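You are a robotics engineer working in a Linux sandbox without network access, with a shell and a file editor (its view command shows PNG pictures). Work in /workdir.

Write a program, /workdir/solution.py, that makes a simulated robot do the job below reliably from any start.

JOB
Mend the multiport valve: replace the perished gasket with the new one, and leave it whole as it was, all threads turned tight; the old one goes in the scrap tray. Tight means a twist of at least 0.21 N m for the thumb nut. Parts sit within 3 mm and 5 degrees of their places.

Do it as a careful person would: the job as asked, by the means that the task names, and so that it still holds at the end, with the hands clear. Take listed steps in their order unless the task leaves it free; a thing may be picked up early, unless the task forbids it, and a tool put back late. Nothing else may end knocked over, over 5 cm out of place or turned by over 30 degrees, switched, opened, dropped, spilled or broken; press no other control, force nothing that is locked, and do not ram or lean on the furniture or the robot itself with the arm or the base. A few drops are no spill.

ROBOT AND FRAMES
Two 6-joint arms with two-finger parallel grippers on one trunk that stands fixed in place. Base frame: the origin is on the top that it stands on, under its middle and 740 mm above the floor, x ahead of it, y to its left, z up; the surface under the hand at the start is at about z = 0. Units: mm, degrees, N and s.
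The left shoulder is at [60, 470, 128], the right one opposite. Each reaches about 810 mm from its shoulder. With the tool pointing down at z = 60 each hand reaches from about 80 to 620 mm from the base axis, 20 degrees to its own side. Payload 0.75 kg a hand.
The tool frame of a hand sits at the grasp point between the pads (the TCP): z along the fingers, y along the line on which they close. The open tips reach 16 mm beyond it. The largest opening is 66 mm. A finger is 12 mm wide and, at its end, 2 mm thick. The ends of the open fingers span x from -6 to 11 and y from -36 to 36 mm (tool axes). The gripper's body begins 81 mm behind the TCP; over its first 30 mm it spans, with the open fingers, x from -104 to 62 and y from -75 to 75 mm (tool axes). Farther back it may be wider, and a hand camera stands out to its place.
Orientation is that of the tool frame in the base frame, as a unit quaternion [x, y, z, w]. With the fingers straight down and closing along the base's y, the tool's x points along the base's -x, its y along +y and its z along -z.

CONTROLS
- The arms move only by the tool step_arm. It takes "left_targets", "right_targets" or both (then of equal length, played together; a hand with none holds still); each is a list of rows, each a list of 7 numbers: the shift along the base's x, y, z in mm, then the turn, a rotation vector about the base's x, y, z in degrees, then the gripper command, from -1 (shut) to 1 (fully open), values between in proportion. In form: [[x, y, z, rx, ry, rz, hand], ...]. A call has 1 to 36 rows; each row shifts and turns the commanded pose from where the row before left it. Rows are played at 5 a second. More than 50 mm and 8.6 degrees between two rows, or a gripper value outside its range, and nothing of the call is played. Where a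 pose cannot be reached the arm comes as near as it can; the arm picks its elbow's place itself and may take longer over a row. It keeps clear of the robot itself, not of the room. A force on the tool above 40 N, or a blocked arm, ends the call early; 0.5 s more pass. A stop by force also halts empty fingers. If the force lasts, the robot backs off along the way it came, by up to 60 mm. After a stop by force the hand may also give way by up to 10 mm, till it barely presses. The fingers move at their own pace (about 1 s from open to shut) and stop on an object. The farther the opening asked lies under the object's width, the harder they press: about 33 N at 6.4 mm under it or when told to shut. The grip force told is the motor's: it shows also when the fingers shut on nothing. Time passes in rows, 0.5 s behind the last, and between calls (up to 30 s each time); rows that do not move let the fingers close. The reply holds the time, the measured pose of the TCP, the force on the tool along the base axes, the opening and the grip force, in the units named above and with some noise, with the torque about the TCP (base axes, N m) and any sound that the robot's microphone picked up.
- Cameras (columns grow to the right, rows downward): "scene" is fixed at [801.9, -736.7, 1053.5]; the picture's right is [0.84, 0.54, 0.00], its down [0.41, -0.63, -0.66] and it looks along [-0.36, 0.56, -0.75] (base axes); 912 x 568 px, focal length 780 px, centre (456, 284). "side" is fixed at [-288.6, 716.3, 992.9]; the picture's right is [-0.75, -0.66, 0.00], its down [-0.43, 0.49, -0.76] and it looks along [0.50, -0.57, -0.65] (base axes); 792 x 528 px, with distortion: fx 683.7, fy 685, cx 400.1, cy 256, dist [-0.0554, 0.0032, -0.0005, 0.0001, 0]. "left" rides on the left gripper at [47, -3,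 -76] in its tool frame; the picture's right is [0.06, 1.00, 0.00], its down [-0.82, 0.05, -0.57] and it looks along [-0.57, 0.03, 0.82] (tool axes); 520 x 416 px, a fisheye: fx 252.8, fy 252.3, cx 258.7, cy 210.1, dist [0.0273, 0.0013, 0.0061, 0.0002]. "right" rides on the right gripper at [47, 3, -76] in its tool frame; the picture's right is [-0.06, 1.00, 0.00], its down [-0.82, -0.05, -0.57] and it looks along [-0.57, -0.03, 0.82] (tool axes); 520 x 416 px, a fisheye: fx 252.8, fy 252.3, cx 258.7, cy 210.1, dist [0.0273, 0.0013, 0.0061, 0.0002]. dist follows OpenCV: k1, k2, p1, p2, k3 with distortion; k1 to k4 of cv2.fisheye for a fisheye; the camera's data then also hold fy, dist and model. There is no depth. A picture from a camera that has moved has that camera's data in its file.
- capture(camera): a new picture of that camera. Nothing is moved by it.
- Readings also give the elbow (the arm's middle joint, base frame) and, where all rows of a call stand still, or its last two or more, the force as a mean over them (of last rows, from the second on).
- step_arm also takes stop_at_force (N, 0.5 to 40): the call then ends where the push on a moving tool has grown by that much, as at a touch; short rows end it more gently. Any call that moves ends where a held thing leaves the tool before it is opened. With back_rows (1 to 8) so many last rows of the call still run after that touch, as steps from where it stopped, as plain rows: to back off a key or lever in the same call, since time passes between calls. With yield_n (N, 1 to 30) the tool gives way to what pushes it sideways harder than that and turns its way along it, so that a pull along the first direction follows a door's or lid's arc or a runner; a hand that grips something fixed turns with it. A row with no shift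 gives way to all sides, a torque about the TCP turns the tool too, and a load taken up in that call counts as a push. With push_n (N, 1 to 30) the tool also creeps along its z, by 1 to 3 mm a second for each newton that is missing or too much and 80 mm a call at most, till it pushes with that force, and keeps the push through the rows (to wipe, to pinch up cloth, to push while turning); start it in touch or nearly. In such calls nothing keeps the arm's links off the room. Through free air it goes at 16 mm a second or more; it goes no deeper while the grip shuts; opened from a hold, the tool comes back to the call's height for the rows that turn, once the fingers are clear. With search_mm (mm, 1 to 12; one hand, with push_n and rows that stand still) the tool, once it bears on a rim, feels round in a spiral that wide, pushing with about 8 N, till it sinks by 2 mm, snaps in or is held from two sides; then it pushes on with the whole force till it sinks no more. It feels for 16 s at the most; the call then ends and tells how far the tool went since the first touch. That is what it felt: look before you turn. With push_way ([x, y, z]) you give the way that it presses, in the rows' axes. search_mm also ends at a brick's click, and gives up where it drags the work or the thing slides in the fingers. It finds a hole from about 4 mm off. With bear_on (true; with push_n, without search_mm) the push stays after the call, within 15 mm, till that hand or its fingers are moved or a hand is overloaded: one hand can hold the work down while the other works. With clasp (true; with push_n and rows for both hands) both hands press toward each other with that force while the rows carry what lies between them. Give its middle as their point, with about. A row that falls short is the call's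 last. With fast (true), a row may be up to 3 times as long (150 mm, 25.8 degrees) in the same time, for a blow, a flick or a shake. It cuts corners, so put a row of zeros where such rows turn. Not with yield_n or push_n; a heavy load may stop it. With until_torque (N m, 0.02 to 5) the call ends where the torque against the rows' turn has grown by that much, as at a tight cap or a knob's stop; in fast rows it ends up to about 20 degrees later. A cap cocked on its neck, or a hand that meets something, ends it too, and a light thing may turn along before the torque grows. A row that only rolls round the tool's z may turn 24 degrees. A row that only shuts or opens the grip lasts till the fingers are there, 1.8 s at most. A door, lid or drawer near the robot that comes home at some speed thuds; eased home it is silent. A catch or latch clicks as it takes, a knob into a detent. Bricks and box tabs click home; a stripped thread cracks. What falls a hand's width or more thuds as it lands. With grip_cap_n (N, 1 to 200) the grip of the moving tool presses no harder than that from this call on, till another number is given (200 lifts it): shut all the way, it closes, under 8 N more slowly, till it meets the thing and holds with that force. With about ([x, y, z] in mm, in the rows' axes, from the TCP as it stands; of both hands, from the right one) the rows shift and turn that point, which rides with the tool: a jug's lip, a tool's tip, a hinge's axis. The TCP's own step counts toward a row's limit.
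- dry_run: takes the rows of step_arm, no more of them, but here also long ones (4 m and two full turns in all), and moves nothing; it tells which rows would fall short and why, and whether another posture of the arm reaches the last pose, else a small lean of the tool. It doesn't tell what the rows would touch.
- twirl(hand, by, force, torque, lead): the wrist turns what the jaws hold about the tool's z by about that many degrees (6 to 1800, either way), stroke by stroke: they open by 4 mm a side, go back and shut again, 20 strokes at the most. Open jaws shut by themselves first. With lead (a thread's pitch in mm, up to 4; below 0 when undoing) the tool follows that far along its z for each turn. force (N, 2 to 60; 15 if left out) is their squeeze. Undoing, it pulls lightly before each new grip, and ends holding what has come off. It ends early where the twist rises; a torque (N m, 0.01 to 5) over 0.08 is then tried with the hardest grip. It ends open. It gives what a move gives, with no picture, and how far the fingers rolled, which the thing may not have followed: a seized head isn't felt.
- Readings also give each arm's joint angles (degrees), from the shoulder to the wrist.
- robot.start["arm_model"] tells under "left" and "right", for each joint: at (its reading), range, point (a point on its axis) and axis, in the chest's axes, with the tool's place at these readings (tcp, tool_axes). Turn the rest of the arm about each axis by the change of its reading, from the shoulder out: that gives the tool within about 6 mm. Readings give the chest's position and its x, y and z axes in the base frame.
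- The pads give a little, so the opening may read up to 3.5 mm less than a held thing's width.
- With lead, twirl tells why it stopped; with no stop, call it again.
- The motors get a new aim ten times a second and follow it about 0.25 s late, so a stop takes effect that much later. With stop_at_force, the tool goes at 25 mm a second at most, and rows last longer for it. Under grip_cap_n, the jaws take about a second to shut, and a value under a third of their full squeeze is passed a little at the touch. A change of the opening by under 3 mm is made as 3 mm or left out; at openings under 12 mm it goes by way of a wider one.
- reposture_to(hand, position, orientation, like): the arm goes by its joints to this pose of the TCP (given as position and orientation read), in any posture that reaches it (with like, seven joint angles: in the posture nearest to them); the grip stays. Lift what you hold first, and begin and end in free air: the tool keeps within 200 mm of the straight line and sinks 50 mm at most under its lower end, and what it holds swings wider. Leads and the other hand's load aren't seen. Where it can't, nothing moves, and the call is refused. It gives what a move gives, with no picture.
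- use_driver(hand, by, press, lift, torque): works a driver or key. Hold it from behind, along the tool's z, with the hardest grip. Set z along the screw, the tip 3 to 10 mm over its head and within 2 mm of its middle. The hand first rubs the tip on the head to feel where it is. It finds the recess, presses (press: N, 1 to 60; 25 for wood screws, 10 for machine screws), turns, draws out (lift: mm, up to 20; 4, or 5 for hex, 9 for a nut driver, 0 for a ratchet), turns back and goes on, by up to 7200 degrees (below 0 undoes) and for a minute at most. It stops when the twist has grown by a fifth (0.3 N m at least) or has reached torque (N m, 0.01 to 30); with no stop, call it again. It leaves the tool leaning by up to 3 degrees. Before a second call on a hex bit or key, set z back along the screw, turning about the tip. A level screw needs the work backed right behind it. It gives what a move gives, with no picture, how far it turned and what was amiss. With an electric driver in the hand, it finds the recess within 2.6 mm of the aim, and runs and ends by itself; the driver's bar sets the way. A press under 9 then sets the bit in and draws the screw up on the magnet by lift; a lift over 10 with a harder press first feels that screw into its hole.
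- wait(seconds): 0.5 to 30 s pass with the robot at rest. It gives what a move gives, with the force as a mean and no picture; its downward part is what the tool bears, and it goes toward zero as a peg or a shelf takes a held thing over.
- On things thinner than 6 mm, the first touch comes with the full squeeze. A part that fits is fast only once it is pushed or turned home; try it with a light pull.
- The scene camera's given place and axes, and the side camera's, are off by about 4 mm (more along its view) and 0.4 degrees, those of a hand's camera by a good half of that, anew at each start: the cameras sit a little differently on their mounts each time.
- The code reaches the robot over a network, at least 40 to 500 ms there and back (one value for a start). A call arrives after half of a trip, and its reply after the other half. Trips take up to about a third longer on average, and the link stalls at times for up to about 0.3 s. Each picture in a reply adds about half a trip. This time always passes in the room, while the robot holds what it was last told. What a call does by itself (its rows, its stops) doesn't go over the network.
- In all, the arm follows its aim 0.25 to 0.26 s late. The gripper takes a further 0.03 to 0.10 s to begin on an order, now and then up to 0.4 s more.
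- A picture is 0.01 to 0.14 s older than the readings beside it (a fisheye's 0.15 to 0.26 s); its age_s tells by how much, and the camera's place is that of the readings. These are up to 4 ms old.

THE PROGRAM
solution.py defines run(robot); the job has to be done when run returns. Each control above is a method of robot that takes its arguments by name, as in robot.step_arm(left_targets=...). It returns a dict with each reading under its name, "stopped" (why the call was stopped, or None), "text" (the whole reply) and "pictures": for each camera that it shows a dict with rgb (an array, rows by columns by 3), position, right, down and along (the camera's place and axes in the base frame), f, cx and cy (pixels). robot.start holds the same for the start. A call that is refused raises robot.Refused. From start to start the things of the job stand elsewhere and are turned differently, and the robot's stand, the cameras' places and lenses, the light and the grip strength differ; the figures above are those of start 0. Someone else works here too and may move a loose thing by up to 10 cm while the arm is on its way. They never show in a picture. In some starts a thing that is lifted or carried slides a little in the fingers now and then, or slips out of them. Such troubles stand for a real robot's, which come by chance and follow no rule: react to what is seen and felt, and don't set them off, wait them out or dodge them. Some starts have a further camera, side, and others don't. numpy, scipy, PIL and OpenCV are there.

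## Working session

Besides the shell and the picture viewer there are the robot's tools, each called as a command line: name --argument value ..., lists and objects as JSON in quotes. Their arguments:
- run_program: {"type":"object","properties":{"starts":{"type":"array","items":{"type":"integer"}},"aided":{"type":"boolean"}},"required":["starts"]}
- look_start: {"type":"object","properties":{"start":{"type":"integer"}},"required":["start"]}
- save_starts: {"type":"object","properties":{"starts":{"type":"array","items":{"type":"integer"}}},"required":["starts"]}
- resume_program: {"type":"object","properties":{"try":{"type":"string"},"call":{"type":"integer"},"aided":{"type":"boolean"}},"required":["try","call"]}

Start 0 reads:
time_s: 0.0
left_position: [312.0, 166.5, 292.7]
left_orientation: [0.002, 1.0, 0.006, -0.004]
left_force: [0.1, -0.2, -1.4]
left_torque: [-0.03, 0.0, -0.01]
left_finger_gap: 66.1
left_finger_force: 0.0
left_joint angles: [50.3, 9.4, 0.0, 65.5, 0.0, 106.0, 50.1]
left_elbow: [129.0, 386.9, 414.2]
right_position: [275.1, -87.9, 292.2]
right_orientation: [-0.002, 1.0, -0.007, -0.003]
right_force: [-0.1, 0.9, 0.1]
right_torque: [-0.01, -0.02, 0.02]
right_finger_gap: 66.1
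right_finger_force: 0.1
right_joint angles: [60.6, 20.3, 0.0, 49.6, 0.0, 111.0, 60.3]
right_elbow: [138.0, -330.9, 389.0]
chest position: [0.0, 0.0, 128.0]
chest axes: [[1.0, -0.0002, 0.0], [0.0002, 1.0, 0.0], [0.0, 0.0, 1.0]]
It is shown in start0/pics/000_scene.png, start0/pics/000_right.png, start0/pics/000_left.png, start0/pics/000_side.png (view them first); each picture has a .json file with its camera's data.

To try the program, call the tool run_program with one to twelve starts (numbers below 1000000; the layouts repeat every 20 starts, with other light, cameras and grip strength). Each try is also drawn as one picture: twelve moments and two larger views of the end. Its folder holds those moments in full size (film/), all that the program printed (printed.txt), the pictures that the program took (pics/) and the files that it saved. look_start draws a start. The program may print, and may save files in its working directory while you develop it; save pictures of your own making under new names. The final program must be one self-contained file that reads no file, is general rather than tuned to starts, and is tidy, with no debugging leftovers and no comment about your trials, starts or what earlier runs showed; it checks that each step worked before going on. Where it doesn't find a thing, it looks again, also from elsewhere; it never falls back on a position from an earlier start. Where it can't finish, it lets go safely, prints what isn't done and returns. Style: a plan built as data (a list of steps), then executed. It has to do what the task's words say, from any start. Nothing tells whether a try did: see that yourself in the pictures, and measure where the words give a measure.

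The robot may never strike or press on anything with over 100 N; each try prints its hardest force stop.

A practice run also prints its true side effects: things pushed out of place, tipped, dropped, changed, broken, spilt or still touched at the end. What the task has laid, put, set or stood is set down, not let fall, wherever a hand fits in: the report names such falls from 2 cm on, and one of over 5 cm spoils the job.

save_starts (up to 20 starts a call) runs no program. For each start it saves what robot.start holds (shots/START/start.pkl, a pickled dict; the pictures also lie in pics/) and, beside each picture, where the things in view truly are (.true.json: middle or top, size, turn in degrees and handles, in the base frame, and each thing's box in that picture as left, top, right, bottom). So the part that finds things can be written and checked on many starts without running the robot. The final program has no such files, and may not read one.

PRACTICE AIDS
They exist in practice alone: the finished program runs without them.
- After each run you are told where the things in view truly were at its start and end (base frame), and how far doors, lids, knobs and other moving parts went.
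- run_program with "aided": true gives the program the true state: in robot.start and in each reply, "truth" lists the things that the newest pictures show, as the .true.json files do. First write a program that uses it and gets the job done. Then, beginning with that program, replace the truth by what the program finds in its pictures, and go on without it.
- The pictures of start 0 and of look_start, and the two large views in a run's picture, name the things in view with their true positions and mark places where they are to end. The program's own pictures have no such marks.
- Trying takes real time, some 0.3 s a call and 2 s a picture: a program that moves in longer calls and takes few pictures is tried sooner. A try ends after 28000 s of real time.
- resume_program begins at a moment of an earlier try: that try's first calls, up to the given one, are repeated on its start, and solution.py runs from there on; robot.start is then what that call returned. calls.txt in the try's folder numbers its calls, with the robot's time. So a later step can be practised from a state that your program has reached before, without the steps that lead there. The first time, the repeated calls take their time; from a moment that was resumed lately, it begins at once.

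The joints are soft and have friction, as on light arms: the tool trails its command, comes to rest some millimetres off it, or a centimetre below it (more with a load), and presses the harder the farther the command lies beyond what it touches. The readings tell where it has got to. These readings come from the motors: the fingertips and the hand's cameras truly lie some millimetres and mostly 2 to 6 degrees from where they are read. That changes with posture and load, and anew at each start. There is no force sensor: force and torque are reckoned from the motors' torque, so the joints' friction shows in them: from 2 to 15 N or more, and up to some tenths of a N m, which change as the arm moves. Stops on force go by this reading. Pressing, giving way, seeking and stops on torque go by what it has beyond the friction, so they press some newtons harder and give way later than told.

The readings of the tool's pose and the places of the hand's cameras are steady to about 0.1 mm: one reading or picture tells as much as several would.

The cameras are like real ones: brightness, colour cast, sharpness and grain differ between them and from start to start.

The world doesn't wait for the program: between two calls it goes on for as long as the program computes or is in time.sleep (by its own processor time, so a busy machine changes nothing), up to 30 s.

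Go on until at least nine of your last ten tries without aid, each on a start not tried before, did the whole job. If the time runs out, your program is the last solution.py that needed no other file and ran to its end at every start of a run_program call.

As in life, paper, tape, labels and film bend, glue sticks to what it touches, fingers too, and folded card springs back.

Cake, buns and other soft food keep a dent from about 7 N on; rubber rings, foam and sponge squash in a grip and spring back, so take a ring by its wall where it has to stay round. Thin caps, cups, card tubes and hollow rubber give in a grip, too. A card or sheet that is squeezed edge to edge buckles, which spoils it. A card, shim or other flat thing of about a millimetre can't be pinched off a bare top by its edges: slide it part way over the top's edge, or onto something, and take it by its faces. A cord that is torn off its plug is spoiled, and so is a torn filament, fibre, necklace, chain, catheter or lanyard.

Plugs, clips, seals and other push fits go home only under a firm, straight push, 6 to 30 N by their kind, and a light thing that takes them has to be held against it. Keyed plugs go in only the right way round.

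```bash
cd /workdir; ls -laR . | head -60; for f in start0/pics/*.json; do echo $f; cat $f; echo; done; nproc; free -g; python3 -c "import cv2, numpy, scipy; print(cv2.__version__, numpy.__version__, scipy.__version__)"
```

```text
.:
total 16
drwxr-xr-x  4 agent agent 4096 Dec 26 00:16 .
drwxr-xr-x 22 root  root  4096 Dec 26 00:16 ..
drwxr-xr-x  2 agent agent 4096 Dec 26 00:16 pics
drwxr-xr-x  3 agent agent 4096 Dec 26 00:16 start0

./pics:
total 8
drwxr-xr-x 2 agent agent 4096 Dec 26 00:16 .
drwxr-xr-x 4 agent agent 4096 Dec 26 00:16 ..

./start0:
total 12
drwxr-xr-x 3 agent agent 4096 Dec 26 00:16 .
drwxr-xr-x 4 agent agent 4096 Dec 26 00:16 ..
drwxr-xr-x 2 agent agent 4096 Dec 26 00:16 pics

./start0/pics:
total 1856
drwxr-xr-x 2 agent agent   4096 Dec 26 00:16 .
drwxr-xr-x 3 agent agent   4096 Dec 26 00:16 ..
-rw-r--r-- 1 agent agent    269 Jan  1  1970 000_left.json
-rw-r--r-- 1 agent agent 292159 Jan  1  1970 000_left.png
-rw-r--r-- 1 agent agent    270 Jan  1  1970 000_right.json
-rw-r--r-- 1 agent agent 277148 Jan  1  1970 000_right.png
-rw-r--r-- 1 agent agent    196 Jan  1  1970 000_scene.json
-rw-r--r-- 1 agent agent 659209 Jan  1  1970 000_scene.png
-rw-r--r-- 1 agent agent    276 Jan  1  1970 000_side.json
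-rw-r--r-- 1 agent agent 641996 Jan  1  1970 000_side.png
start0/pics/000_left.json
{"position": [264.4, 163.2, 369.7], "right": [-0.0544, 0.9984, 0.014], "down": [0.8225, 0.0369, 0.5676], "along": [0.5662, 0.0424, -0.8231], "f": 252.8, "cx": 258.7, "cy": 210.1, "fy": 252.3, "dist": [0.0273, 0.0013, 0.0061, 0.0002], "model": "fisheye", "age_s": 0.236}
start0/pics/000_right.json
{"position": [228.5, -84.1, 367.8], "right": [0.0583, 0.9982, -0.0124], "down": [0.821, -0.0408, 0.5694], "along": [0.5679, -0.0434, -0.822], "f": 252.8, "cx": 258.7, "cy": 210.1, "fy": 252.3, "dist": [0.0273, 0.0013, 0.0061, 0.0002], "model": "fisheye", "age_s": 0.202}
start0/pics/000_scene.json
{"position": [801.9, -736.7, 1053.5], "right": [0.8402, 0.5423, 0.0], "down": [0.4053, -0.6279, -0.6645], "along": [-0.3604, 0.5583, -0.7473], "f": 780.3, "cx": 456.0, "cy": 284.0, "age_s": 0.025}
start0/pics/000_side.json
{"position": [-288.6, 716.3, 992.9], "right": [-0.7474, -0.6644, 0.0], "down": [-0.4323, 0.4863, -0.7594], "along": [0.5045, -0.5675, -0.6507], "f": 683.7, "cx": 400.1, "cy": 256.0, "fy": 685.0, "dist": [-0.0554, 0.0032, -0.0005, 0.0001, 0], "model": "radial", "age_s": 0.031}
2
               total        used        free      shared  buff/cache   available
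Mem:               3           0           3           0           0           3
Swap:              0           0           0
4.12.0 2.3.5 1.16.1
```

View /workdir/start0/pics/000_scene.png

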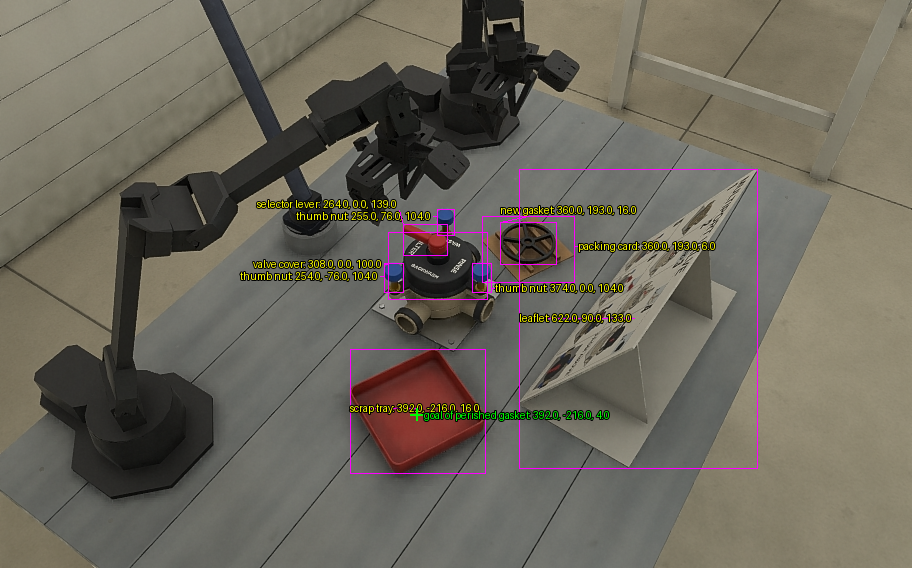

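View /workdir/start0/pics/000_right.png

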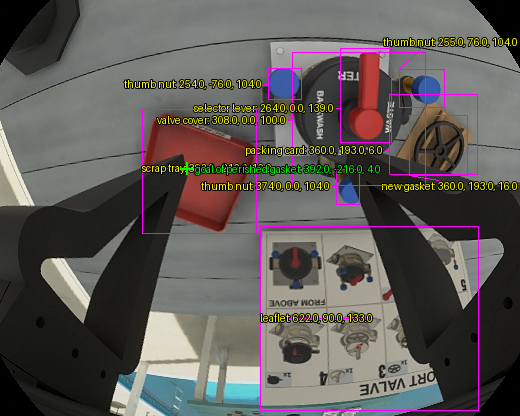

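View /workdir/start0/pics/000_left.png

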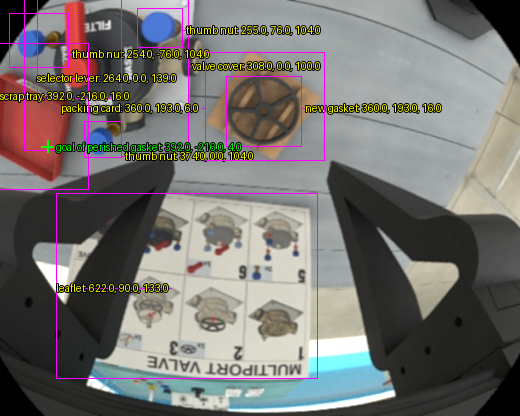

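View /workdir/start0/pics/000_side.png

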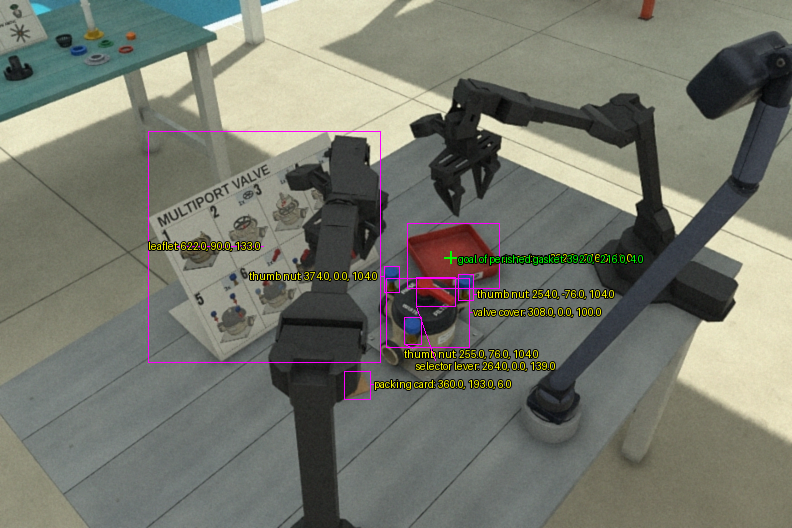

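save_starts --starts '[0,1,2,3,4,5,6,7,8,9,10,11,12,13,14,15,16,17,18,19]'

```text
shots/0: start.pkl, pics/000_scene.true.json, pics/000_right.true.json, pics/000_left.true.json, pics/000_side.true.json
shots/1: start.pkl, pics/000_scene.true.json, pics/000_right.true.json, pics/000_left.true.json, pics/000_side.true.json
shots/2: start.pkl, pics/000_scene.true.json, pics/000_right.true.json, pics/000_left.true.json, pics/000_side.true.json
shots/3: start.pkl, pics/000_scene.true.json, pics/000_right.true.json, pics/000_left.true.json, pics/000_side.true.json
shots/4: start.pkl, pics/000_scene.true.json, pics/000_right.true.json, pics/000_left.true.json, pics/000_side.true.json
shots/5: start.pkl, pics/000_scene.true.json, pics/000_right.true.json, pics/000_left.true.json, pics/000_side.true.json
shots/6: start.pkl, pics/000_scene.true.json, pics/000_right.true.json, pics/000_left.true.json, pics/000_side.true.json
shots/7: start.pkl, pics/000_scene.true.json, pics/000_right.true.json, pics/000_left.true.json, pics/000_side.true.json
shots/8: start.pkl, pics/000_scene.true.json, pics/000_right.true.json, pics/000_left.true.json, pics/000_side.true.json
shots/9: start.pkl, pics/000_scene.true.json, pics/000_right.true.json, pics/000_left.true.json, pics/000_side.true.json
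shots/10: start.pkl, pics/000_scene.true.json, pics/000_right.true.json, pics/000_left.true.json, pics/000_side.true.json
shots/11: start.pkl, pics/000_scene.true.json, pics/000_right.true.json, pics/000_left.true.json, pics/000_side.true.json
shots/12: start.pkl, pics/000_scene.true.json, pics/000_right.true.json, pics/000_left.true.json, pics/000_side.true.json
shots/13: start.pkl, pics/000_scene.true.json, pics/000_right.true.json, pics/000_left.true.json, pics/000_side.true.json
shots/14: start.pkl, pics/000_scene.true.json, pics/000_right.true.json, pics/000_left.true.json, pics/000_side.true.json
shots/15: start.pkl, pics/000_scene.true.json, pics/000_right.true.json, pics/000_left.true.json, pics/000_side.true.json
shots/16: start.pkl, pics/000_scene.true.json, pics/000_right.true.json, pics/000_left.true.json, pics/000_side.true.json
shots/17: start.pkl, pics/000_scene.true.json, pics/000_right.true.json, pics/000_left.true.json, pics/000_side.true.json
shots/18: start.pkl, pics/000_scene.true.json, pics/000_right.true.json, pics/000_left.true.json, pics/000_side.true.json
shots/19: start.pkl, pics/000_scene.true.json, pics/000_right.true.json, pics/000_left.true.json, pics/000_side.true.json
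```

```bash
cd /workdir; ls shots/0 shots/0/pics; for c in scene right left side; do cat shots/0/pics/000_$c.true.json; echo; done; python3 -c "
import pickle,numpy as np
d=pickle.load(open('shots/0/start.pkl','rb'))
for k,v in d.items():
    if k=='pictures':
        for c,p in v.items(): print(c,{a:(b if a!='rgb' else b.shape) for a,b in p.items()})
    else: print(k,repr(v))
"
```

```text
shots/0:
pics
start.pkl

shots/0/pics:
000_left.json
000_left.png
000_left.true.json
000_right.json
000_right.png
000_right.true.json
000_scene.json
000_scene.png
000_scene.true.json
000_side.json
000_side.png
000_side.true.json
{"time_s": 0.0, "things": [{"name": "new gasket", "centre": [360.0, 193.0, 16.0], "size": [103.0, 103.0, 8.0], "yaw": -106.0, "tilt": 0, "foot_top_z": [12.0, 20.0], "box": [500, 222, 556, 264]}, {"name": "valve cover", "centre": [308.0, 0.0, 100.0], "size": [173.0, 154.0, 50.0], "yaw": -90.0, "tilt": 0, "foot_top_z": [75.0, 125.0], "box": [388, 232, 487, 299]}, {"name": "thumb nut", "centre": [374.0, 0.0, 104.0], "size": [29.0, 28.0, 46.0], "yaw": -90.0, "tilt": 0, "foot_top_z": [81.0, 127.0], "box": [472, 263, 491, 292]}, {"name": "thumb nut", "centre": [255.0, 76.0, 104.0], "size": [29.0, 28.0, 46.0], "yaw": -90.0, "tilt": 0, "foot_top_z": [81.0, 127.0], "box": [437, 209, 454, 235]}, {"name": "thumb nut", "centre": [254.0, -76.0, 104.0], "size": [29.0, 28.0, 46.0], "yaw": -90.0, "tilt": 0, "foot_top_z": [81.0, 127.0], "box": [384, 263, 403, 292]}, {"name": "selector lever", "centre": [264.0, 0.0, 139.0], "size": [30.0, 81.0, 20.0], "yaw": -90.0, "tilt": 0, "foot_top_z": [129.0, 149.0], "box": [403, 224, 447, 255]}, {"name": "valve scrap", "top": [392.0, -216.0, 4.0], "size": [154.0, 154.0], "yaw": -117.0}, {"name": "packing card", "centre": [360.0, 193.0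, 6.0], "size": [124.0, 124.0, 12.0], "yaw": -116.0, "tilt": 0, "foot_top_z": [0.0, 12.0], "box": [482, 216, 574, 282]}, {"name": "scrap tray", "centre": [392.0, -216.0, 16.0], "size": [160.0, 160.0, 32.0], "yaw": -117.0, "tilt": 0, "foot_top_z": [0.0, 32.0], "box": [350, 349, 485, 473]}, {"name": "leaflet", "centre": [622.0, 90.0, 133.0], "size": [420.0, 193.0, 265.0], "yaw": -93.0, "tilt": 0, "foot_top_z": [0.0, 265.0], "box": [519, 169, 757, 468]}]}
{"time_s": 0.0, "things": [{"name": "new gasket", "centre": [360.0, 193.0, 16.0], "size": [103.0, 103.0, 8.0], "yaw": -106.0, "tilt": 0, "foot_top_z": [12.0, 20.0], "box": [409, 115, 467, 175]}, {"name": "valve cover", "centre": [308.0, 0.0, 100.0], "size": [173.0, 154.0, 50.0], "yaw": -90.0, "tilt": 0, "foot_top_z": [75.0, 125.0], "box": [292, 52, 425, 185]}, {"name": "thumb nut", "centre": [374.0, 0.0, 104.0], "size": [29.0, 28.0, 46.0], "yaw": -90.0, "tilt": 0, "foot_top_z": [81.0, 127.0], "box": [336, 169, 359, 204]}, {"name": "thumb nut", "centre": [255.0, 76.0, 104.0], "size": [29.0, 28.0, 46.0], "yaw": -90.0, "tilt": 0, "foot_top_z": [81.0, 127.0], "box": [399, 69, 444, 107]}, {"name": "thumb nut", "centre": [254.0, -76.0, 104.0], "size": [29.0, 28.0, 46.0], "yaw": -90.0, "tilt": 0, "foot_top_z": [81.0, 127.0], "box": [268, 68, 301, 99]}, {"name": "selector lever", "centre": [264.0, 0.0, 139.0], "size": [30.0, 81.0, 20.0], "yaw": -90.0, "tilt": 0, "foot_top_z": [129.0, 149.0], "box": [340, 48, 391, 142]}, {"name": "valve scrap", "top": [392.0, -216.0, 4.0], "size": [154.0, 154.0], "yaw": -117.0}, {"name": "packing card", "centre": [360.0, 193.0, 6.0], "size": [124.0, 124.0, 12.0], "yaw": -116.0, "tilt": 0, "foot_top_z": [0.0, 12.0], "box": [389, 94, 477, 174]}, {"name": "scrap tray", "centre": [392.0, -216.0, 16.0],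 "size": [160.0, 160.0, 32.0], "yaw": -117.0, "tilt": 0, "foot_top_z": [0.0, 32.0], "box": [142, 109, 256, 233]}, {"name": "leaflet", "centre": [622.0, 90.0, 133.0], "size": [420.0, 193.0, 265.0], "yaw": -93.0, "tilt": 0, "foot_top_z": [0.0, 265.0], "box": [260, 226, 478, 410]}]}
{"time_s": 0.0, "things": [{"name": "new gasket", "centre": [360.0, 193.0, 16.0], "size": [103.0, 103.0, 8.0], "yaw": -106.0, "tilt": 0, "foot_top_z": [12.0, 20.0], "box": [226, 76, 301, 146]}, {"name": "valve cover", "centre": [308.0, 0.0, 100.0], "size": [173.0, 154.0, 50.0], "yaw": -90.0, "tilt": 0, "foot_top_z": [75.0, 125.0], "box": [24, -9, 188, 150]}, {"name": "thumb nut", "centre": [374.0, 0.0, 104.0], "size": [29.0, 28.0, 46.0], "yaw": -90.0, "tilt": 0, "foot_top_z": [81.0, 127.0], "box": [84, 121, 121, 157]}, {"name": "thumb nut", "centre": [255.0, 76.0, 104.0], "size": [29.0, 28.0, 46.0], "yaw": -90.0, "tilt": 0, "foot_top_z": [81.0, 127.0], "box": [137, 8, 182, 47]}, {"name": "thumb nut", "centre": [254.0, -76.0, 104.0], "size": [29.0, 28.0, 46.0], "yaw": -90.0, "tilt": 0, "foot_top_z": [81.0, 127.0], "box": [9, 13, 68, 67]}, {"name": "selector lever", "centre": [264.0, 0.0, 139.0], "size": [30.0, 81.0, 20.0], "yaw": -90.0, "tilt": 0, "foot_top_z": [129.0, 149.0], "box": [37, -15, 121, 98]}, {"name": "valve scrap", "top": [392.0, -216.0, 4.0], "size": [154.0, 154.0], "yaw": -117.0}, {"name": "packing card", "centre": [360.0, 193.0, 6.0], "size": [124.0, 124.0, 12.0], "yaw": -116.0, "tilt": 0, "foot_top_z": [0.0, 12.0], "box": [205, 52, 324, 160]}, {"name": "scrap tray", "centre": [392.0, -216.0, 16.0], "size": [160.0, 160.0, 32.0], "yaw": -117.0, "tilt": 0, "foot_top_z": [0.0, 32.0], "box": [-21, 43, 88, 189]}, {"name": "leaflet", "centre": [622.0, 90.0, 133.0], "size": [420.0, 193.0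, 265.0], "yaw": -93.0, "tilt": 0, "foot_top_z": [0.0, 265.0], "box": [56, 193, 317, 378]}]}
{"time_s": 0.0, "things": [{"name": "new gasket", "centre": [360.0, 193.0, 16.0], "size": [103.0, 103.0, 8.0], "yaw": -106.0, "tilt": 0, "foot_top_z": [12.0, 20.0]}, {"name": "valve cover", "centre": [308.0, 0.0, 100.0], "size": [173.0, 154.0, 50.0], "yaw": -90.0, "tilt": 0, "foot_top_z": [75.0, 125.0], "box": [386, 278, 469, 347]}, {"name": "thumb nut", "centre": [374.0, 0.0, 104.0], "size": [29.0, 28.0, 46.0], "yaw": -90.0, "tilt": 0, "foot_top_z": [81.0, 127.0], "box": [384, 266, 399, 292]}, {"name": "thumb nut", "centre": [255.0, 76.0, 104.0], "size": [29.0, 28.0, 46.0], "yaw": -90.0, "tilt": 0, "foot_top_z": [81.0, 127.0], "box": [404, 317, 421, 344]}, {"name": "thumb nut", "centre": [254.0, -76.0, 104.0], "size": [29.0, 28.0, 46.0], "yaw": -90.0, "tilt": 0, "foot_top_z": [81.0, 127.0], "box": [458, 274, 473, 300]}, {"name": "selector lever", "centre": [264.0, 0.0, 139.0], "size": [30.0, 81.0, 20.0], "yaw": -90.0, "tilt": 0, "foot_top_z": [129.0, 149.0], "box": [416, 277, 455, 306]}, {"name": "valve scrap", "top": [392.0, -216.0, 4.0], "size": [154.0, 154.0], "yaw": -117.0}, {"name": "packing card", "centre": [360.0, 193.0, 6.0], "size": [124.0, 124.0, 12.0], "yaw": -116.0, "tilt": 0, "foot_top_z": [0.0, 12.0], "box": [344, 371, 370, 399]}, {"name": "scrap tray", "centre": [392.0, -216.0, 16.0], "size": [160.0, 160.0, 32.0], "yaw": -117.0, "tilt": 0, "foot_top_z": [0.0, 32.0], "box": [407, 223, 499, 288]}, {"name": "leaflet", "centre": [622.0, 90.0, 133.0], "size": [420.0, 193.0, 265.0], "yaw": -93.0, "tilt": 0, "foot_top_z": [0.0, 265.0], "box": [148, 131, 380, 362]}]}
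stopped None
text 'time_s: 0.0\nleft_position: [312.0, 166.5, 292.7]\nleft_orientation: [0.002, 1.0, 0.006, -0.004]\nleft_force: [0.1, -0.2, -1.4]\nleft_torque: [-0.03, 0.0, -0.01]\nleft_finger_gap: 66.1\nleft_finger_force: 0.0\nleft_joint angles: [50.3, 9.4, 0.0, 65.5, 0.0, 106.0, 50.1]\nleft_elbow: [129.0, 386.9, 414.2]\nright_position: [275.1, -87.9, 292.2]\nright_orientation: [-0.002, 1.0, -0.007, -0.003]\nright_force: [-0.1, 0.9, 0.1]\nright_torque: [-0.01, -0.02, 0.02]\nright_finger_gap: 66.1\nright_finger_force: 0.1\nright_joint angles: [60.6, 20.3, 0.0, 49.6, 0.0, 111.0, 60.3]\nright_elbow: [138.0, -330.9, 389.0]\nchest position: [0.0, 0.0, 128.0]\nchest axes: [[1.0, -0.0002, 0.0], [0.0002, 1.0, 0.0], [0.0, 0.0, 1.0]]'
time_s 0.0
left_position [312.0, 166.5, 292.7]
left_orientation [0.002, 1.0, 0.006, -0.004]
left_force [0.1, -0.2, -1.4]
left_torque [-0.03, 0.0, -0.01]
left_finger_gap 66.1
left_finger_force 0.0
left_joint angles [50.3, 9.4, 0.0, 65.5, 0.0, 106.0, 50.1]
left_elbow [129.0, 386.9, 414.2]
right_position [275.1, -87.9, 292.2]
right_orientation [-0.002, 1.0, -0.007, -0.003]
right_force [-0.1, 0.9, 0.1]
right_torque [-0.01, -0.02, 0.02]
right_finger_gap 66.1
right_finger_force 0.1
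right_joint angles [60.6, 20.3, 0.0, 49.6, 0.0, 111.0, 60.3]
right_elbow [138.0, -330.9, 389.0]
chest position [0.0, 0.0, 128.0]
chest axes [[1.0, -0.0002, 0.0], [0.0002, 1.0, 0.0], [0.0, 0.0, 1.0]]
scene {'position': array([ 801.9, -736.7, 1053.5]), 'right': array([0.8402, 0.5423, 0.    ]), 'down': array([ 0.4053, -0.6279, -0.6645]), 'along': array([-0.3604,  0.5583, -0.7473]), 'f': 780.3, 'cx': 456.0, 'cy': 284.0, 'age_s': 0.025, 'rgb': (568, 912, 3)}
right {'position': array([228.5, -84.1, 367.8]), 'right': array([ 0.0583,  0.9982, -0.0124]), 'down': array([ 0.821 , -0.0408,  0.5694]), 'along': array([ 0.5679, -0.0434, -0.822 ]), 'f': 252.8, 'cx': 258.7, 'cy': 210.1, 'fy': 252.3, 'dist': array([0.0273, 0.0013, 0.0061, 0.0002]), 'model': 'fisheye', 'age_s': 0.202, 'rgb': (416, 520, 3)}
left {'position': array([264.4, 163.2, 369.7]), 'right': array([-0.0544,  0.9984,  0.014 ]), 'down': array([0.8225, 0.0369, 0.5676]), 'along': array([ 0.5662,  0.0424, -0.8231]), 'f': 252.8, 'cx': 258.7, 'cy': 210.1, 'fy': 252.3, 'dist': array([0.0273, 0.0013, 0.0061, 0.0002]), 'model': 'fisheye', 'age_s': 0.236, 'rgb': (416, 520, 3)}
side {'position': array([-288.6,  716.3,  992.9]), 'right': array([-0.7474, -0.6644,  0.    ]), 'down': array([-0.4323,  0.4863, -0.7594]), 'along': array([ 0.5045, -0.5675, -0.6507]), 'f': 683.7, 'cx': 400.1, 'cy': 256.0, 'fy': 685.0, 'dist': array([-0.0554,  0.0032, -0.0005,  0.0001,  0.    ]), 'model': 'radial', 'age_s': 0.031, 'rgb': (528, 792, 3)}
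arm_model {'left': {'at': [50.32, 9.4, 0.0, 65.49, 0.02, 106.01, 50.1], 'range': [[-175.0, 175.0], [-104.0, 70.0], [0.0, 0.0], [2.0, 178.0], [-175.0, 175.0], [-105.0, 126.0], [-175.0, 175.0]], 'point': [[60.0, 470.0, -48.0], [60.0, 470.0, 0.0], [60.0, 470.0, 0.0], [128.8, 387.1, 286.3], [252.1, 238.5, 338.4], [313.7, 164.2, 364.5], [312.6, 165.4, 259.8]], 'axis': [[0.0, 0.0, -1.0], [0.7696, 0.6385, 0.0], [0.0, 0.0, 0.0], [0.7696, 0.6385, 0.0], [-0.6164, 0.743, -0.2607], [0.7697, 0.6384, -0.0004], [0.0103, -0.0118, 0.9999]], 'slides': [False, False, False, False, False, False, False], 'tcp': [311.7, 166.6, 164.8], 'tool_axes': [[-1.0, 0.0031, 0.0095], [0.0032, 0.9999, 0.0118], [-0.0095, 0.0118, -0.9999]]}, 'right': {'at': [60.6, 20.31, 0.0, 49.58, 0.03, 111.01, 60.34], 'range': [[-175.0, 175.0], [-104.0, 70.0], [0.0, 0.0], [2.0, 178.0], [-175.0, 175.0], [-105.0, 126.0], [-175.0, 175.0]], 'point': [[60.0, -470.0, -48.0], [60.0, -470.0, 0.0], [60.0, -470.0, 0.0], [138.5, -330.6, 260.7], [230.7, -167.0, 329.5], [276.8, -85.2, 363.8], [276.0, -86.6, 259.1]], 'axis': [[0.0, 0.0, 1.0], [-0.8712, 0.4908, 0.0], [0.0, 0.0, 0.0], [-0.8712, 0.4908, 0.0], [0.4609, 0.8181, 0.3438], [-0.8713, 0.4907, 0.0005], [-0.0082, -0.0135, -0.9999]], 'slides': [False, False, False, False, False, False, False], 'tcp': [275.3, -87.9, 164.1], 'tool_axes': [[-1.0, -0.0039, 0.0074], [-0.004, 0.9999, -0.0135], [-0.0074, -0.0135, -0.9999]]}}
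```

```bash
cd /workdir; python3 -c "
import json,pickle
for s in range(20):
    d=pickle.load(open(f'shots/{s}/start.pkl','rb'))
    print('==',s,list(d['pictures']),d['left_position'],d['right_position'],d['chest position'], d['pictures']['scene']['position'], d['pictures']['scene']['f'], d['pictures']['left']['f'])
    t=json.load(open(f'shots/{s}/pics/000_scene.true.json'))['things']
    for x in t:
        if 'centre' in x: print('   ',x['name'],x['centre'],x['size'],x['yaw'],x['foot_top_z'])
"
python3 -c "
import cv2,numpy as np
ims=[cv2.imread(f'/workdir/shots/{s}/pics/000_scene.png') for s in range(20)]
print([i.shape for i in ims])
for k in range(2):
    rows=[np.hstack([cv2.resize(ims[(k*9+r*3+c)],(640,400)) for c in range(3)]) for r in range(3)]
    cv2.imwrite(f'/workdir/pics/m{k}.png',np.vstack(rows))
"
```

```text
== 0 ['scene', 'right', 'left', 'side'] [312.0, 166.5, 292.7] [275.1, -87.9, 292.2] [0.0, 0.0, 128.0] [ 801.9 -736.7 1053.5] 780.3 252.8
    new gasket [360.0, 193.0, 16.0] [103.0, 103.0, 8.0] -106.0 [12.0, 20.0]
    valve cover [308.0, 0.0, 100.0] [173.0, 154.0, 50.0] -90.0 [75.0, 125.0]
    thumb nut [374.0, 0.0, 104.0] [29.0, 28.0, 46.0] -90.0 [81.0, 127.0]
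    thumb nut [255.0, 76.0, 104.0] [29.0, 28.0, 46.0] -90.0 [81.0, 127.0]
    thumb nut [254.0, -76.0, 104.0] [29.0, 28.0, 46.0] -90.0 [81.0, 127.0]
    selector lever [264.0, 0.0, 139.0] [30.0, 81.0, 20.0] -90.0 [129.0, 149.0]
    packing card [360.0, 193.0, 6.0] [124.0, 124.0, 12.0] -116.0 [0.0, 12.0]
    scrap tray [392.0, -216.0, 16.0] [160.0, 160.0, 32.0] -117.0 [0.0, 32.0]
    leaflet [622.0, 90.0, 133.0] [420.0, 193.0, 265.0] -93.0 [0.0, 265.0]
== 1 ['scene', 'right', 'left', 'side'] [308.0, 283.5, 334.9] [300.9, -470.1, 325.1] [0.0, -0.1, 128.0] [ -612.1 -1144.8  1233.9] 780.3 252.8
    new gasket [211.0, 283.0, 16.0] [103.0, 103.0, 8.0] -119.0 [12.0, 20.0]
    valve cover [158.0, 50.0, 100.0] [173.0, 154.0, 50.0] -90.0 [75.0, 125.0]
    thumb nut [224.0, 50.0, 104.0] [29.0, 28.0, 46.0] -90.0 [81.0, 127.0]
    thumb nut [105.0, 126.0, 104.0] [29.0, 28.0, 46.0] -90.0 [81.0, 127.0]
    thumb nut [105.0, -26.0, 104.0] [29.0, 28.0, 46.0] -90.0 [81.0, 127.0]
    selector lever [114.0, 50.0, 139.0] [30.0, 81.0, 20.0] -90.0 [129.0, 149.0]
    packing card [211.0, 283.0, 6.0] [124.0, 124.0, 12.0] -129.0 [0.0, 12.0]
    leaflet [465.0, 65.0, 133.0] [420.0, 193.0, 265.0] -96.0 [0.0, 265.0]
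    scrap tray [129.0, -236.0, 16.0] [160.0, 160.0, 32.0] -128.0 [0.0, 32.0]
== 2 ['scene', 'right', 'left', 'side'] [316.7, 156.7, 292.4] [284.7, -47.2, 291.7] [-0.2, -0.0, 128.1] [-329.7  417.4  768.8] 722.6 252.8
    new gasket [142.0, 255.0, 16.0] [103.0, 103.0, 8.0] -100.0 [12.0, 20.0]
    valve cover [158.0, 0.0, 100.0] [173.0, 154.0, 50.0] -90.0 [75.0, 125.0]
    thumb nut [224.0, 0.0, 104.0] [29.0, 28.0, 46.0] -90.0 [81.0, 127.0]
    thumb nut [105.0, 76.0, 104.0] [29.0, 28.0, 46.0] -90.0 [81.0, 127.0]
    thumb nut [104.0, -76.0, 104.0] [29.0, 28.0, 46.0] -90.0 [81.0, 127.0]
    selector lever [114.0, 0.0, 139.0] [30.0, 81.0, 20.0] -90.0 [129.0, 149.0]
    leaflet [496.0, -25.0, 133.0] [420.0, 193.0, 265.0] -87.0 [0.0, 265.0]
    packing card [142.0, 255.0, 6.0] [124.0, 124.0, 12.0] -110.0 [0.0, 12.0]
    scrap tray [131.0, -189.0, 16.0] [160.0, 160.0, 32.0] -88.0 [0.0, 32.0]
== 3 ['scene', 'right', 'left', 'side'] [278.7, 74.9, 292.2] [262.6, -119.8, 292.6] [0.1, 0.1, 128.1] [-224.6  344.   773.9] 780.3 252.8
    new gasket [348.0, 163.0, 16.0] [103.0, 103.0, 8.0] -47.0 [12.0, 20.0]
    valve cover [258.0, 0.0, 100.0] [173.0, 154.0, 50.0] -90.0 [75.0, 125.0]
    thumb nut [324.0, 0.0, 104.0] [29.0, 28.0, 46.0] -90.0 [81.0, 127.0]
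    thumb nut [205.0, 76.0, 104.0] [29.0, 28.0, 46.0] -90.0 [81.0, 127.0]
    thumb nut [205.0, -76.0, 104.0] [29.0, 28.0, 46.0] -90.0 [81.0, 127.0]
    selector lever [214.0, 0.0, 139.0] [30.0, 81.0, 20.0] -90.0 [129.0, 149.0]
    packing card [348.0, 163.0, 6.0] [124.0, 124.0, 12.0] -57.0 [0.0, 12.0]
    scrap tray [236.0, -319.0, 16.0] [160.0, 160.0, 32.0] -56.0 [0.0, 32.0]
    leaflet [596.0, -19.0, 133.0] [420.0, 193.0, 265.0] -83.0 [0.0, 265.0]
== 4 ['scene', 'right', 'left', 'side'] [317.6, 155.1, 292.6] [280.9, -66.5, 292.0] [0.0, -0.0, 128.1] [-324.3 -284.4  852.5] 730.7 252.8
    new gasket [188.0, 271.0, 16.0] [103.0, 103.0, 8.0] -81.0 [12.0, 20.0]
    valve cover [208.0, 0.0, 100.0] [173.0, 154.0, 50.0] -90.0 [75.0, 125.0]
    thumb nut [274.0, 0.0, 104.0] [29.0, 28.0, 46.0] -90.0 [81.0, 127.0]
    thumb nut [155.0, 76.0, 104.0] [29.0, 28.0, 46.0] -90.0 [81.0, 127.0]
    thumb nut [154.0, -76.0, 104.0] [29.0, 28.0, 46.0] -90.0 [81.0, 127.0]
    selector lever [164.0, 0.0, 139.0] [30.0, 81.0, 20.0] -90.0 [129.0, 149.0]
    leaflet [516.0, 87.0, 133.0] [420.0, 193.0, 265.0] -108.0 [0.0, 265.0]
    packing card [188.0, 271.0, 6.0] [124.0, 124.0, 12.0] -91.0 [0.0, 12.0]
    scrap tray [169.0, -233.0, 16.0] [160.0, 160.0, 32.0] -129.0 [0.0, 32.0]
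== 5 ['scene', 'right', 'left', 'side'] [345.8, 336.3, 293.6] [300.7, -470.2, 325.2] [0.1, -0.1, 127.9] [-291.2  460.7  832.1] 633.2 252.8
    new gasket [173.0, 269.0, 16.0] [103.0, 103.0, 8.0] -66.0 [12.0, 20.0]
    valve cover [158.0, 50.0, 100.0] [173.0, 154.0, 50.0] -90.0 [75.0, 125.0]
    thumb nut [224.0, 50.0, 104.0] [29.0, 28.0, 46.0] -90.0 [81.0, 127.0]
    thumb nut [105.0, 126.0, 104.0] [29.0, 28.0, 46.0] -90.0 [81.0, 127.0]
    thumb nut [105.0, -26.0, 104.0] [29.0, 28.0, 46.0] -90.0 [81.0, 127.0]
    selector lever [114.0, 50.0, 139.0] [30.0, 81.0, 20.0] -90.0 [129.0, 149.0]
    packing card [173.0, 269.0, 6.0] [124.0, 124.0, 12.0] -76.0 [0.0, 12.0]
    leaflet [466.0, 21.0, 133.0] [420.0, 193.0, 265.0] -88.0 [0.0, 265.0]
    scrap tray [176.0, -177.0, 16.0] [160.0, 160.0, 32.0] -101.0 [0.0, 32.0]
== 6 ['scene', 'right', 'left', 'side'] [348.1, 303.9, 293.4] [300.7, -469.8, 325.0] [0.0, -0.1, 128.0] [-152.9 -584.   866.7] 749.7 252.8
    new gasket [330.0, 341.0, 16.0] [103.0, 103.0, 8.0] -100.0 [12.0, 20.0]
    valve cover [258.0, 50.0, 100.0] [173.0, 154.0, 50.0] -90.0 [75.0, 125.0]
    thumb nut [324.0, 50.0, 104.0] [29.0, 28.0, 46.0] -90.0 [81.0, 127.0]
    thumb nut [205.0, 126.0, 104.0] [29.0, 28.0, 46.0] -90.0 [81.0, 127.0]
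    thumb nut [205.0, -26.0, 104.0] [29.0, 28.0, 46.0] -90.0 [81.0, 127.0]
    selector lever [214.0, 50.0, 139.0] [30.0, 81.0, 20.0] -90.0 [129.0, 149.0]
    packing card [330.0, 341.0, 6.0] [124.0, 124.0, 12.0] -110.0 [0.0, 12.0]
    scrap tray [200.0, -208.0, 16.0] [160.0, 160.0, 32.0] -123.0 [0.0, 32.0]
    leaflet [572.0, -4.0, 133.0] [420.0, 193.0, 265.0] -91.0 [0.0, 265.0]
== 7 ['scene', 'right', 'left', 'side'] [310.8, 168.2, 293.0] [314.1, -160.5, 292.5] [0.0, 0.0, 128.0] [ -387.7 -1040.6  1266.5] 780.3 252.8
    new gasket [352.0, 239.0, 16.0] [103.0, 103.0, 8.0] -65.0 [12.0, 20.0]
    valve cover [308.0, 0.0, 100.0] [173.0, 154.0, 50.0] -90.0 [75.0, 125.0]
    thumb nut [374.0, 0.0, 104.0] [29.0, 28.0, 46.0] -90.0 [81.0, 127.0]
    thumb nut [255.0, 76.0, 104.0] [29.0, 28.0, 46.0] -90.0 [81.0, 127.0]
    thumb nut [254.0, -76.0, 104.0] [29.0, 28.0, 46.0] -90.0 [81.0, 127.0]
    selector lever [264.0, 0.0, 139.0] [30.0, 81.0, 20.0] -90.0 [129.0, 149.0]
    packing card [352.0, 239.0, 6.0] [124.0, 124.0, 12.0] -75.0 [0.0, 12.0]
    scrap tray [303.0, -261.0, 16.0] [160.0, 160.0, 32.0] -80.0 [0.0, 32.0]
    leaflet [603.0, 103.0, 133.0] [420.0, 193.0, 265.0] -83.0 [0.0, 265.0]
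== 8 ['scene', 'right', 'left', 'side'] [287.1, 206.5, 293.2] [282.7, -58.1, 291.2] [0.1, -0.1, 128.0] [-323.8 -639.1  714.8] 780.3 252.8
    new gasket [182.0, 247.0, 16.0] [103.0, 103.0, 8.0] -64.0 [12.0, 20.0]
    valve cover [158.0, 50.0, 100.0] [173.0, 154.0, 50.0] -90.0 [75.0, 125.0]
    thumb nut [224.0, 50.0, 104.0] [29.0, 28.0, 46.0] -90.0 [81.0, 127.0]
    thumb nut [105.0, 126.0, 104.0] [29.0, 28.0, 46.0] -90.0 [81.0, 127.0]
    thumb nut [104.0, -26.0, 104.0] [29.0, 28.0, 46.0] -90.0 [81.0, 127.0]
    selector lever [115.0, 50.0, 139.0] [30.0, 81.0, 20.0] -90.0 [129.0, 149.0]
    leaflet [444.0, 165.0, 133.0] [420.0, 193.0, 265.0] -93.0 [0.0, 265.0]
    packing card [182.0, 247.0, 6.0] [124.0, 124.0, 12.0] -74.0 [0.0, 12.0]
    scrap tray [209.0, -268.0, 16.0] [160.0, 160.0, 32.0] -115.0 [0.0, 32.0]
== 9 ['scene', 'right', 'left', 'side'] [324.3, 324.3, 293.7] [300.6, -469.8, 325.1] [-0.0, -0.0, 127.8] [-545.5  601.8  998.2] 780.3 252.8
    new gasket [209.0, 221.0, 16.0] [103.0, 103.0, 8.0] -93.0 [12.0, 20.0]
    valve cover [158.0, 50.0, 100.0] [173.0, 154.0, 50.0] -90.0 [75.0, 125.0]
    thumb nut [224.0, 50.0, 104.0] [29.0, 28.0, 46.0] -90.0 [81.0, 127.0]
    thumb nut [105.0, 126.0, 104.0] [29.0, 28.0, 46.0] -90.0 [81.0, 127.0]
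    thumb nut [105.0, -26.0, 104.0] [29.0, 28.0, 46.0] -90.0 [81.0, 127.0]
    selector lever [114.0, 50.0, 139.0] [30.0, 81.0, 20.0] -90.0 [129.0, 149.0]
    packing card [209.0, 221.0, 6.0] [124.0, 124.0, 12.0] -103.0 [0.0, 12.0]
    leaflet [474.0, 114.0, 133.0] [420.0, 193.0, 265.0] -75.0 [0.0, 265.0]
    scrap tray [167.0, -203.0, 16.0] [160.0, 160.0, 32.0] -62.0 [0.0, 32.0]
== 10 ['scene', 'right', 'left', 'side'] [315.4, 159.8, 292.8] [315.7, -157.6, 292.5] [0.1, 0.0, 127.9] [-170.   582.   698.4] 641.8 252.8
    new gasket [248.0, 274.0, 16.0] [103.0, 103.0, 8.0] -75.0 [12.0, 20.0]
    valve cover [308.0, 0.0, 100.0] [173.0, 154.0, 50.0] -90.0 [75.0, 125.0]
    thumb nut [374.0, 0.0, 104.0] [29.0, 28.0, 46.0] -90.0 [81.0, 127.0]
    thumb nut [255.0, 76.0, 104.0] [29.0, 28.0, 46.0] -90.0 [81.0, 127.0]
    thumb nut [254.0, -76.0, 104.0] [29.0, 28.0, 46.0] -90.0 [81.0, 127.0]
    selector lever [264.0, 0.0, 139.0] [30.0, 81.0, 20.0] -90.0 [129.0, 149.0]
    packing card [248.0, 274.0, 6.0] [124.0, 124.0, 12.0] -85.0 [0.0, 12.0]
    scrap tray [287.0, -323.0, 16.0] [160.0, 160.0, 32.0] -84.0 [0.0, 32.0]
    leaflet [596.0, -3.0, 133.0] [420.0, 193.0, 265.0] -94.0 [0.0, 265.0]
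== 11 ['scene', 'right', 'left', 'side'] [275.3, 87.2, 292.4] [295.4, -193.8, 293.2] [0.2, -0.1, 127.8] [-199.  568. 1135.] 780.3 252.8
    new gasket [277.0, 148.0, 16.0] [103.0, 103.0, 8.0] -50.0 [12.0, 20.0]
    valve cover [308.0, -50.0, 100.0] [173.0, 154.0, 50.0] -90.0 [75.0, 125.0]
    thumb nut [374.0, -50.0, 104.0] [29.0, 28.0, 46.0] -90.0 [81.0, 127.0]
    thumb nut [255.0, 26.0, 104.0] [29.0, 28.0, 46.0] -90.0 [81.0, 127.0]
    thumb nut [254.0, -126.0, 104.0] [29.0, 28.0, 46.0] -90.0 [81.0, 127.0]
    selector lever [264.0, -50.0, 139.0] [30.0, 81.0, 20.0] -90.0 [129.0, 149.0]
    packing card [277.0, 148.0, 6.0] [124.0, 124.0, 12.0] -60.0 [0.0, 12.0]
    scrap tray [407.0, -218.0, 16.0] [160.0, 160.0, 32.0] -58.0 [0.0, 32.0]
    leaflet [642.0, 0.0, 133.0] [420.0, 193.0, 265.0] -93.0 [0.0, 265.0]
== 12 ['scene', 'right', 'left', 'side'] [261.8, 122.4, 292.2] [312.7, -163.9, 292.3] [0.1, -0.0, 127.9] [-548.   548.5  986. ] 780.3 252.8
    new gasket [218.0, 253.0, 16.0] [103.0, 103.0, 8.0] -75.0 [12.0, 20.0]
    valve cover [208.0, 0.0, 100.0] [173.0, 154.0, 50.0] -90.0 [75.0, 125.0]
    thumb nut [274.0, 0.0, 104.0] [29.0, 28.0, 46.0] -90.0 [81.0, 127.0]
    thumb nut [155.0, 76.0, 104.0] [29.0, 28.0, 46.0] -90.0 [81.0, 127.0]
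    thumb nut [154.0, -76.0, 104.0] [29.0, 28.0, 46.0] -90.0 [81.0, 127.0]
    selector lever [164.0, 0.0, 139.0] [30.0, 81.0, 20.0] -90.0 [129.0, 149.0]
    packing card [218.0, 253.0, 6.0] [124.0, 124.0, 12.0] -85.0 [0.0, 12.0]
    scrap tray [198.0, -307.0, 16.0] [160.0, 160.0, 32.0] -113.0 [0.0, 32.0]
    leaflet [538.0, 10.0, 133.0] [420.0, 193.0, 265.0] -77.0 [0.0, 265.0]
== 13 ['scene', 'right', 'left', 'side'] [282.9, 55.2, 292.1] [305.1, -177.4, 293.1] [-0.2, -0.0, 128.0] [-543.   910.6 1229.2] 780.3 252.8
    new gasket [260.0, 120.0, 16.0] [103.0, 103.0, 8.0] -61.0 [12.0, 20.0]
    valve cover [258.0, -50.0, 100.0] [173.0, 154.0, 50.0] -90.0 [75.0, 125.0]
    thumb nut [324.0, -50.0, 104.0] [29.0, 28.0, 46.0] -90.0 [81.0, 127.0]
    thumb nut [205.0, 26.0, 104.0] [29.0, 28.0, 46.0] -90.0 [81.0, 127.0]
    thumb nut [205.0, -126.0, 104.0] [29.0, 28.0, 46.0] -90.0 [81.0, 127.0]
    selector lever [214.0, -50.0, 139.0] [30.0, 81.0, 20.0] -90.0 [129.0, 149.0]
    packing card [260.0, 120.0, 6.0] [124.0, 124.0, 12.0] -71.0 [0.0, 12.0]
    scrap tray [276.0, -277.0, 16.0] [160.0, 160.0, 32.0] -128.0 [0.0, 32.0]
    leaflet [568.0, 47.0, 133.0] [420.0, 193.0, 265.0] -91.0 [0.0, 265.0]
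== 14 ['scene', 'right', 'left', 'side'] [274.9, 86.5, 291.8] [316.4, -156.5, 292.2] [0.0, 0.2, 128.1] [-257.1  753.3 1010.7] 780.3 252.8
    new gasket [203.0, 236.0, 16.0] [103.0, 103.0, 8.0] -105.0 [12.0, 20.0]
    valve cover [258.0, -50.0, 100.0] [173.0, 154.0, 50.0] -90.0 [75.0, 125.0]
    thumb nut [324.0, -50.0, 104.0] [29.0, 28.0, 46.0] -90.0 [81.0, 127.0]
    thumb nut [205.0, 26.0, 104.0] [29.0, 28.0, 46.0] -90.0 [81.0, 127.0]
    thumb nut [204.0, -126.0, 104.0] [29.0, 28.0, 46.0] -90.0 [81.0, 127.0]
    selector lever [214.0, -50.0, 139.0] [30.0, 81.0, 20.0] -90.0 [129.0, 149.0]
    scrap tray [251.0, -262.0, 16.0] [160.0, 160.0, 32.0] -77.0 [0.0, 32.0]
    packing card [203.0, 236.0, 6.0] [124.0, 124.0, 12.0] -115.0 [0.0, 12.0]
    leaflet [536.0, 39.0, 133.0] [420.0, 193.0, 265.0] -98.0 [0.0, 265.0]
== 15 ['scene', 'right', 'left', 'side'] [279.7, 70.0, 292.0] [312.9, -163.4, 292.2] [-0.0, 0.1, 128.0] [ -426.4 -1111.5  1259.6] 780.3 252.8
    new gasket [228.0, 228.0, 16.0] [103.0, 103.0, 8.0] -78.0 [12.0, 20.0]
    valve cover [208.0, -50.0, 100.0] [173.0, 154.0, 50.0] -90.0 [75.0, 125.0]
    thumb nut [274.0, -50.0, 104.0] [29.0, 28.0, 46.0] -90.0 [81.0, 127.0]
    thumb nut [155.0, 26.0, 104.0] [29.0, 28.0, 46.0] -90.0 [81.0, 127.0]
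    thumb nut [154.0, -126.0, 104.0] [29.0, 28.0, 46.0] -90.0 [81.0, 127.0]
    selector lever [164.0, -50.0, 139.0] [30.0, 81.0, 20.0] -90.0 [129.0, 149.0]
    scrap tray [259.0, -288.0, 16.0] [160.0, 160.0, 32.0] -101.0 [0.0, 32.0]
    leaflet [542.0, 12.0, 133.0] [420.0, 193.0, 265.0] -78.0 [0.0, 265.0]
    packing card [228.0, 228.0, 6.0] [124.0, 124.0, 12.0] -88.0 [0.0, 12.0]
== 16 ['scene', 'right', 'left', 'side'] [279.9, 70.1, 291.5] [287.9, -205.9, 293.5] [0.0, -0.1, 127.9] [-596.8 -939.9 1260.7] 780.3 252.8
    new gasket [389.0, 191.0, 16.0] [103.0, 103.0, 8.0] -75.0 [12.0, 20.0]
    valve cover [258.0, -50.0, 100.0] [173.0, 154.0, 50.0] -90.0 [75.0, 125.0]
    thumb nut [324.0, -50.0, 104.0] [29.0, 28.0, 46.0] -90.0 [81.0, 127.0]
    thumb nut [205.0, 26.0, 104.0] [29.0, 28.0, 46.0] -90.0 [81.0, 127.0]
    thumb nut [205.0, -126.0, 104.0] [29.0, 28.0, 46.0] -90.0 [81.0, 127.0]
    selector lever [214.0, -50.0, 139.0] [30.0, 81.0, 20.0] -90.0 [129.0, 149.0]
    scrap tray [243.0, -305.0, 16.0] [160.0, 160.0, 32.0] -102.0 [0.0, 32.0]
    packing card [389.0, 191.0, 6.0] [124.0, 124.0, 12.0] -85.0 [0.0, 12.0]
    leaflet [596.0, -26.0, 133.0] [420.0, 193.0, 265.0] -94.0 [0.0, 265.0]
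== 17 ['scene', 'right', 'left', 'side'] [267.6, 108.1, 292.2] [265.8, -112.3, 292.5] [-0.0, -0.4, 128.1] [ -635.8 -1061.5  1129.8] 780.3 252.8
    new gasket [300.0, 174.0, 16.0] [103.0, 103.0, 8.0] -72.0 [12.0, 20.0]
    valve cover [208.0, 0.0, 100.0] [173.0, 154.0, 50.0] -90.0 [75.0, 125.0]
    thumb nut [274.0, 0.0, 104.0] [29.0, 28.0, 46.0] -90.0 [81.0, 127.0]
    thumb nut [155.0, 76.0, 104.0] [29.0, 28.0, 46.0] -90.0 [81.0, 127.0]
    thumb nut [154.0, -76.0, 104.0] [29.0, 28.0, 46.0] -90.0 [81.0, 127.0]
    selector lever [164.0, 0.0, 139.0] [30.0, 81.0, 20.0] -90.0 [129.0, 149.0]
    packing card [300.0, 174.0, 6.0] [124.0, 124.0, 12.0] -82.0 [0.0, 12.0]
    scrap tray [237.0, -224.0, 16.0] [160.0, 160.0, 32.0] -100.0 [0.0, 32.0]
    leaflet [542.0, 66.0, 133.0] [420.0, 193.0, 265.0] -92.0 [0.0, 265.0]
== 18 ['scene', 'right', 'left', 'side'] [300.7, 186.6, 293.0] [267.1, -109.1, 292.2] [-0.1, -0.1, 128.1] [-226.9  521.8 1186.6] 780.3 252.8
    new gasket [249.0, 257.0, 16.0] [103.0, 103.0, 8.0] -44.0 [12.0, 20.0]
    valve cover [308.0, 0.0, 100.0] [173.0, 154.0, 50.0] -90.0 [75.0, 125.0]
    thumb nut [374.0, 0.0, 104.0] [29.0, 28.0, 46.0] -90.0 [81.0, 127.0]
    thumb nut [255.0, 76.0, 104.0] [29.0, 28.0, 46.0] -90.0 [81.0, 127.0]
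    thumb nut [254.0, -76.0, 104.0] [29.0, 28.0, 46.0] -90.0 [81.0, 127.0]
    selector lever [264.0, 0.0, 139.0] [30.0, 81.0, 20.0] -90.0 [129.0, 149.0]
    packing card [249.0, 257.0, 6.0] [124.0, 124.0, 12.0] -54.0 [0.0, 12.0]
    scrap tray [303.0, -222.0, 16.0] [160.0, 160.0, 32.0] -70.0 [0.0, 32.0]
    leaflet [629.0, 18.0, 133.0] [420.0, 193.0, 265.0] -92.0 [0.0, 265.0]
== 19 ['scene', 'right', 'left', 'side'] [306.2, 176.9, 292.4] [288.6, -36.4, 291.2] [0.0, -0.1, 128.0] [-578.7 -970.3 1240.5] 780.3 252.8
    new gasket [395.0, 296.0, 16.0] [103.0, 103.0, 8.0] -80.0 [12.0, 20.0]
    valve cover [258.0, 50.0, 100.0] [173.0, 154.0, 50.0] -90.0 [75.0, 125.0]
    thumb nut [324.0, 50.0, 104.0] [29.0, 28.0, 46.0] -90.0 [81.0, 127.0]
    thumb nut [205.0, 126.0, 104.0] [29.0, 28.0, 46.0] -90.0 [81.0, 127.0]
    thumb nut [204.0, -26.0, 104.0] [29.0, 28.0, 46.0] -90.0 [81.0, 127.0]
    selector lever [215.0, 50.0, 139.0] [30.0, 81.0, 20.0] -90.0 [129.0, 149.0]
    packing card [395.0, 296.0, 6.0] [124.0, 124.0, 12.0] -90.0 [0.0, 12.0]
    leaflet [585.0, -35.0, 133.0] [420.0, 193.0, 265.0] -94.0 [0.0, 265.0]
    scrap tray [297.0, -265.0, 16.0] [160.0, 160.0, 32.0] -86.0 [0.0, 32.0]
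[(568, 912, 3), (568, 912, 3), (568, 912, 3), (568, 912, 3), (568, 912, 3), (568, 912, 3), (568, 912, 3), (568, 912, 3), (568, 912, 3), (568, 912, 3), (568, 912, 3), (568, 912, 3), (568, 912, 3), (568, 912, 3), (568, 912, 3), (568, 912, 3), (568, 912, 3), (568, 912, 3), (568, 912, 3), (568, 912, 3)]
```

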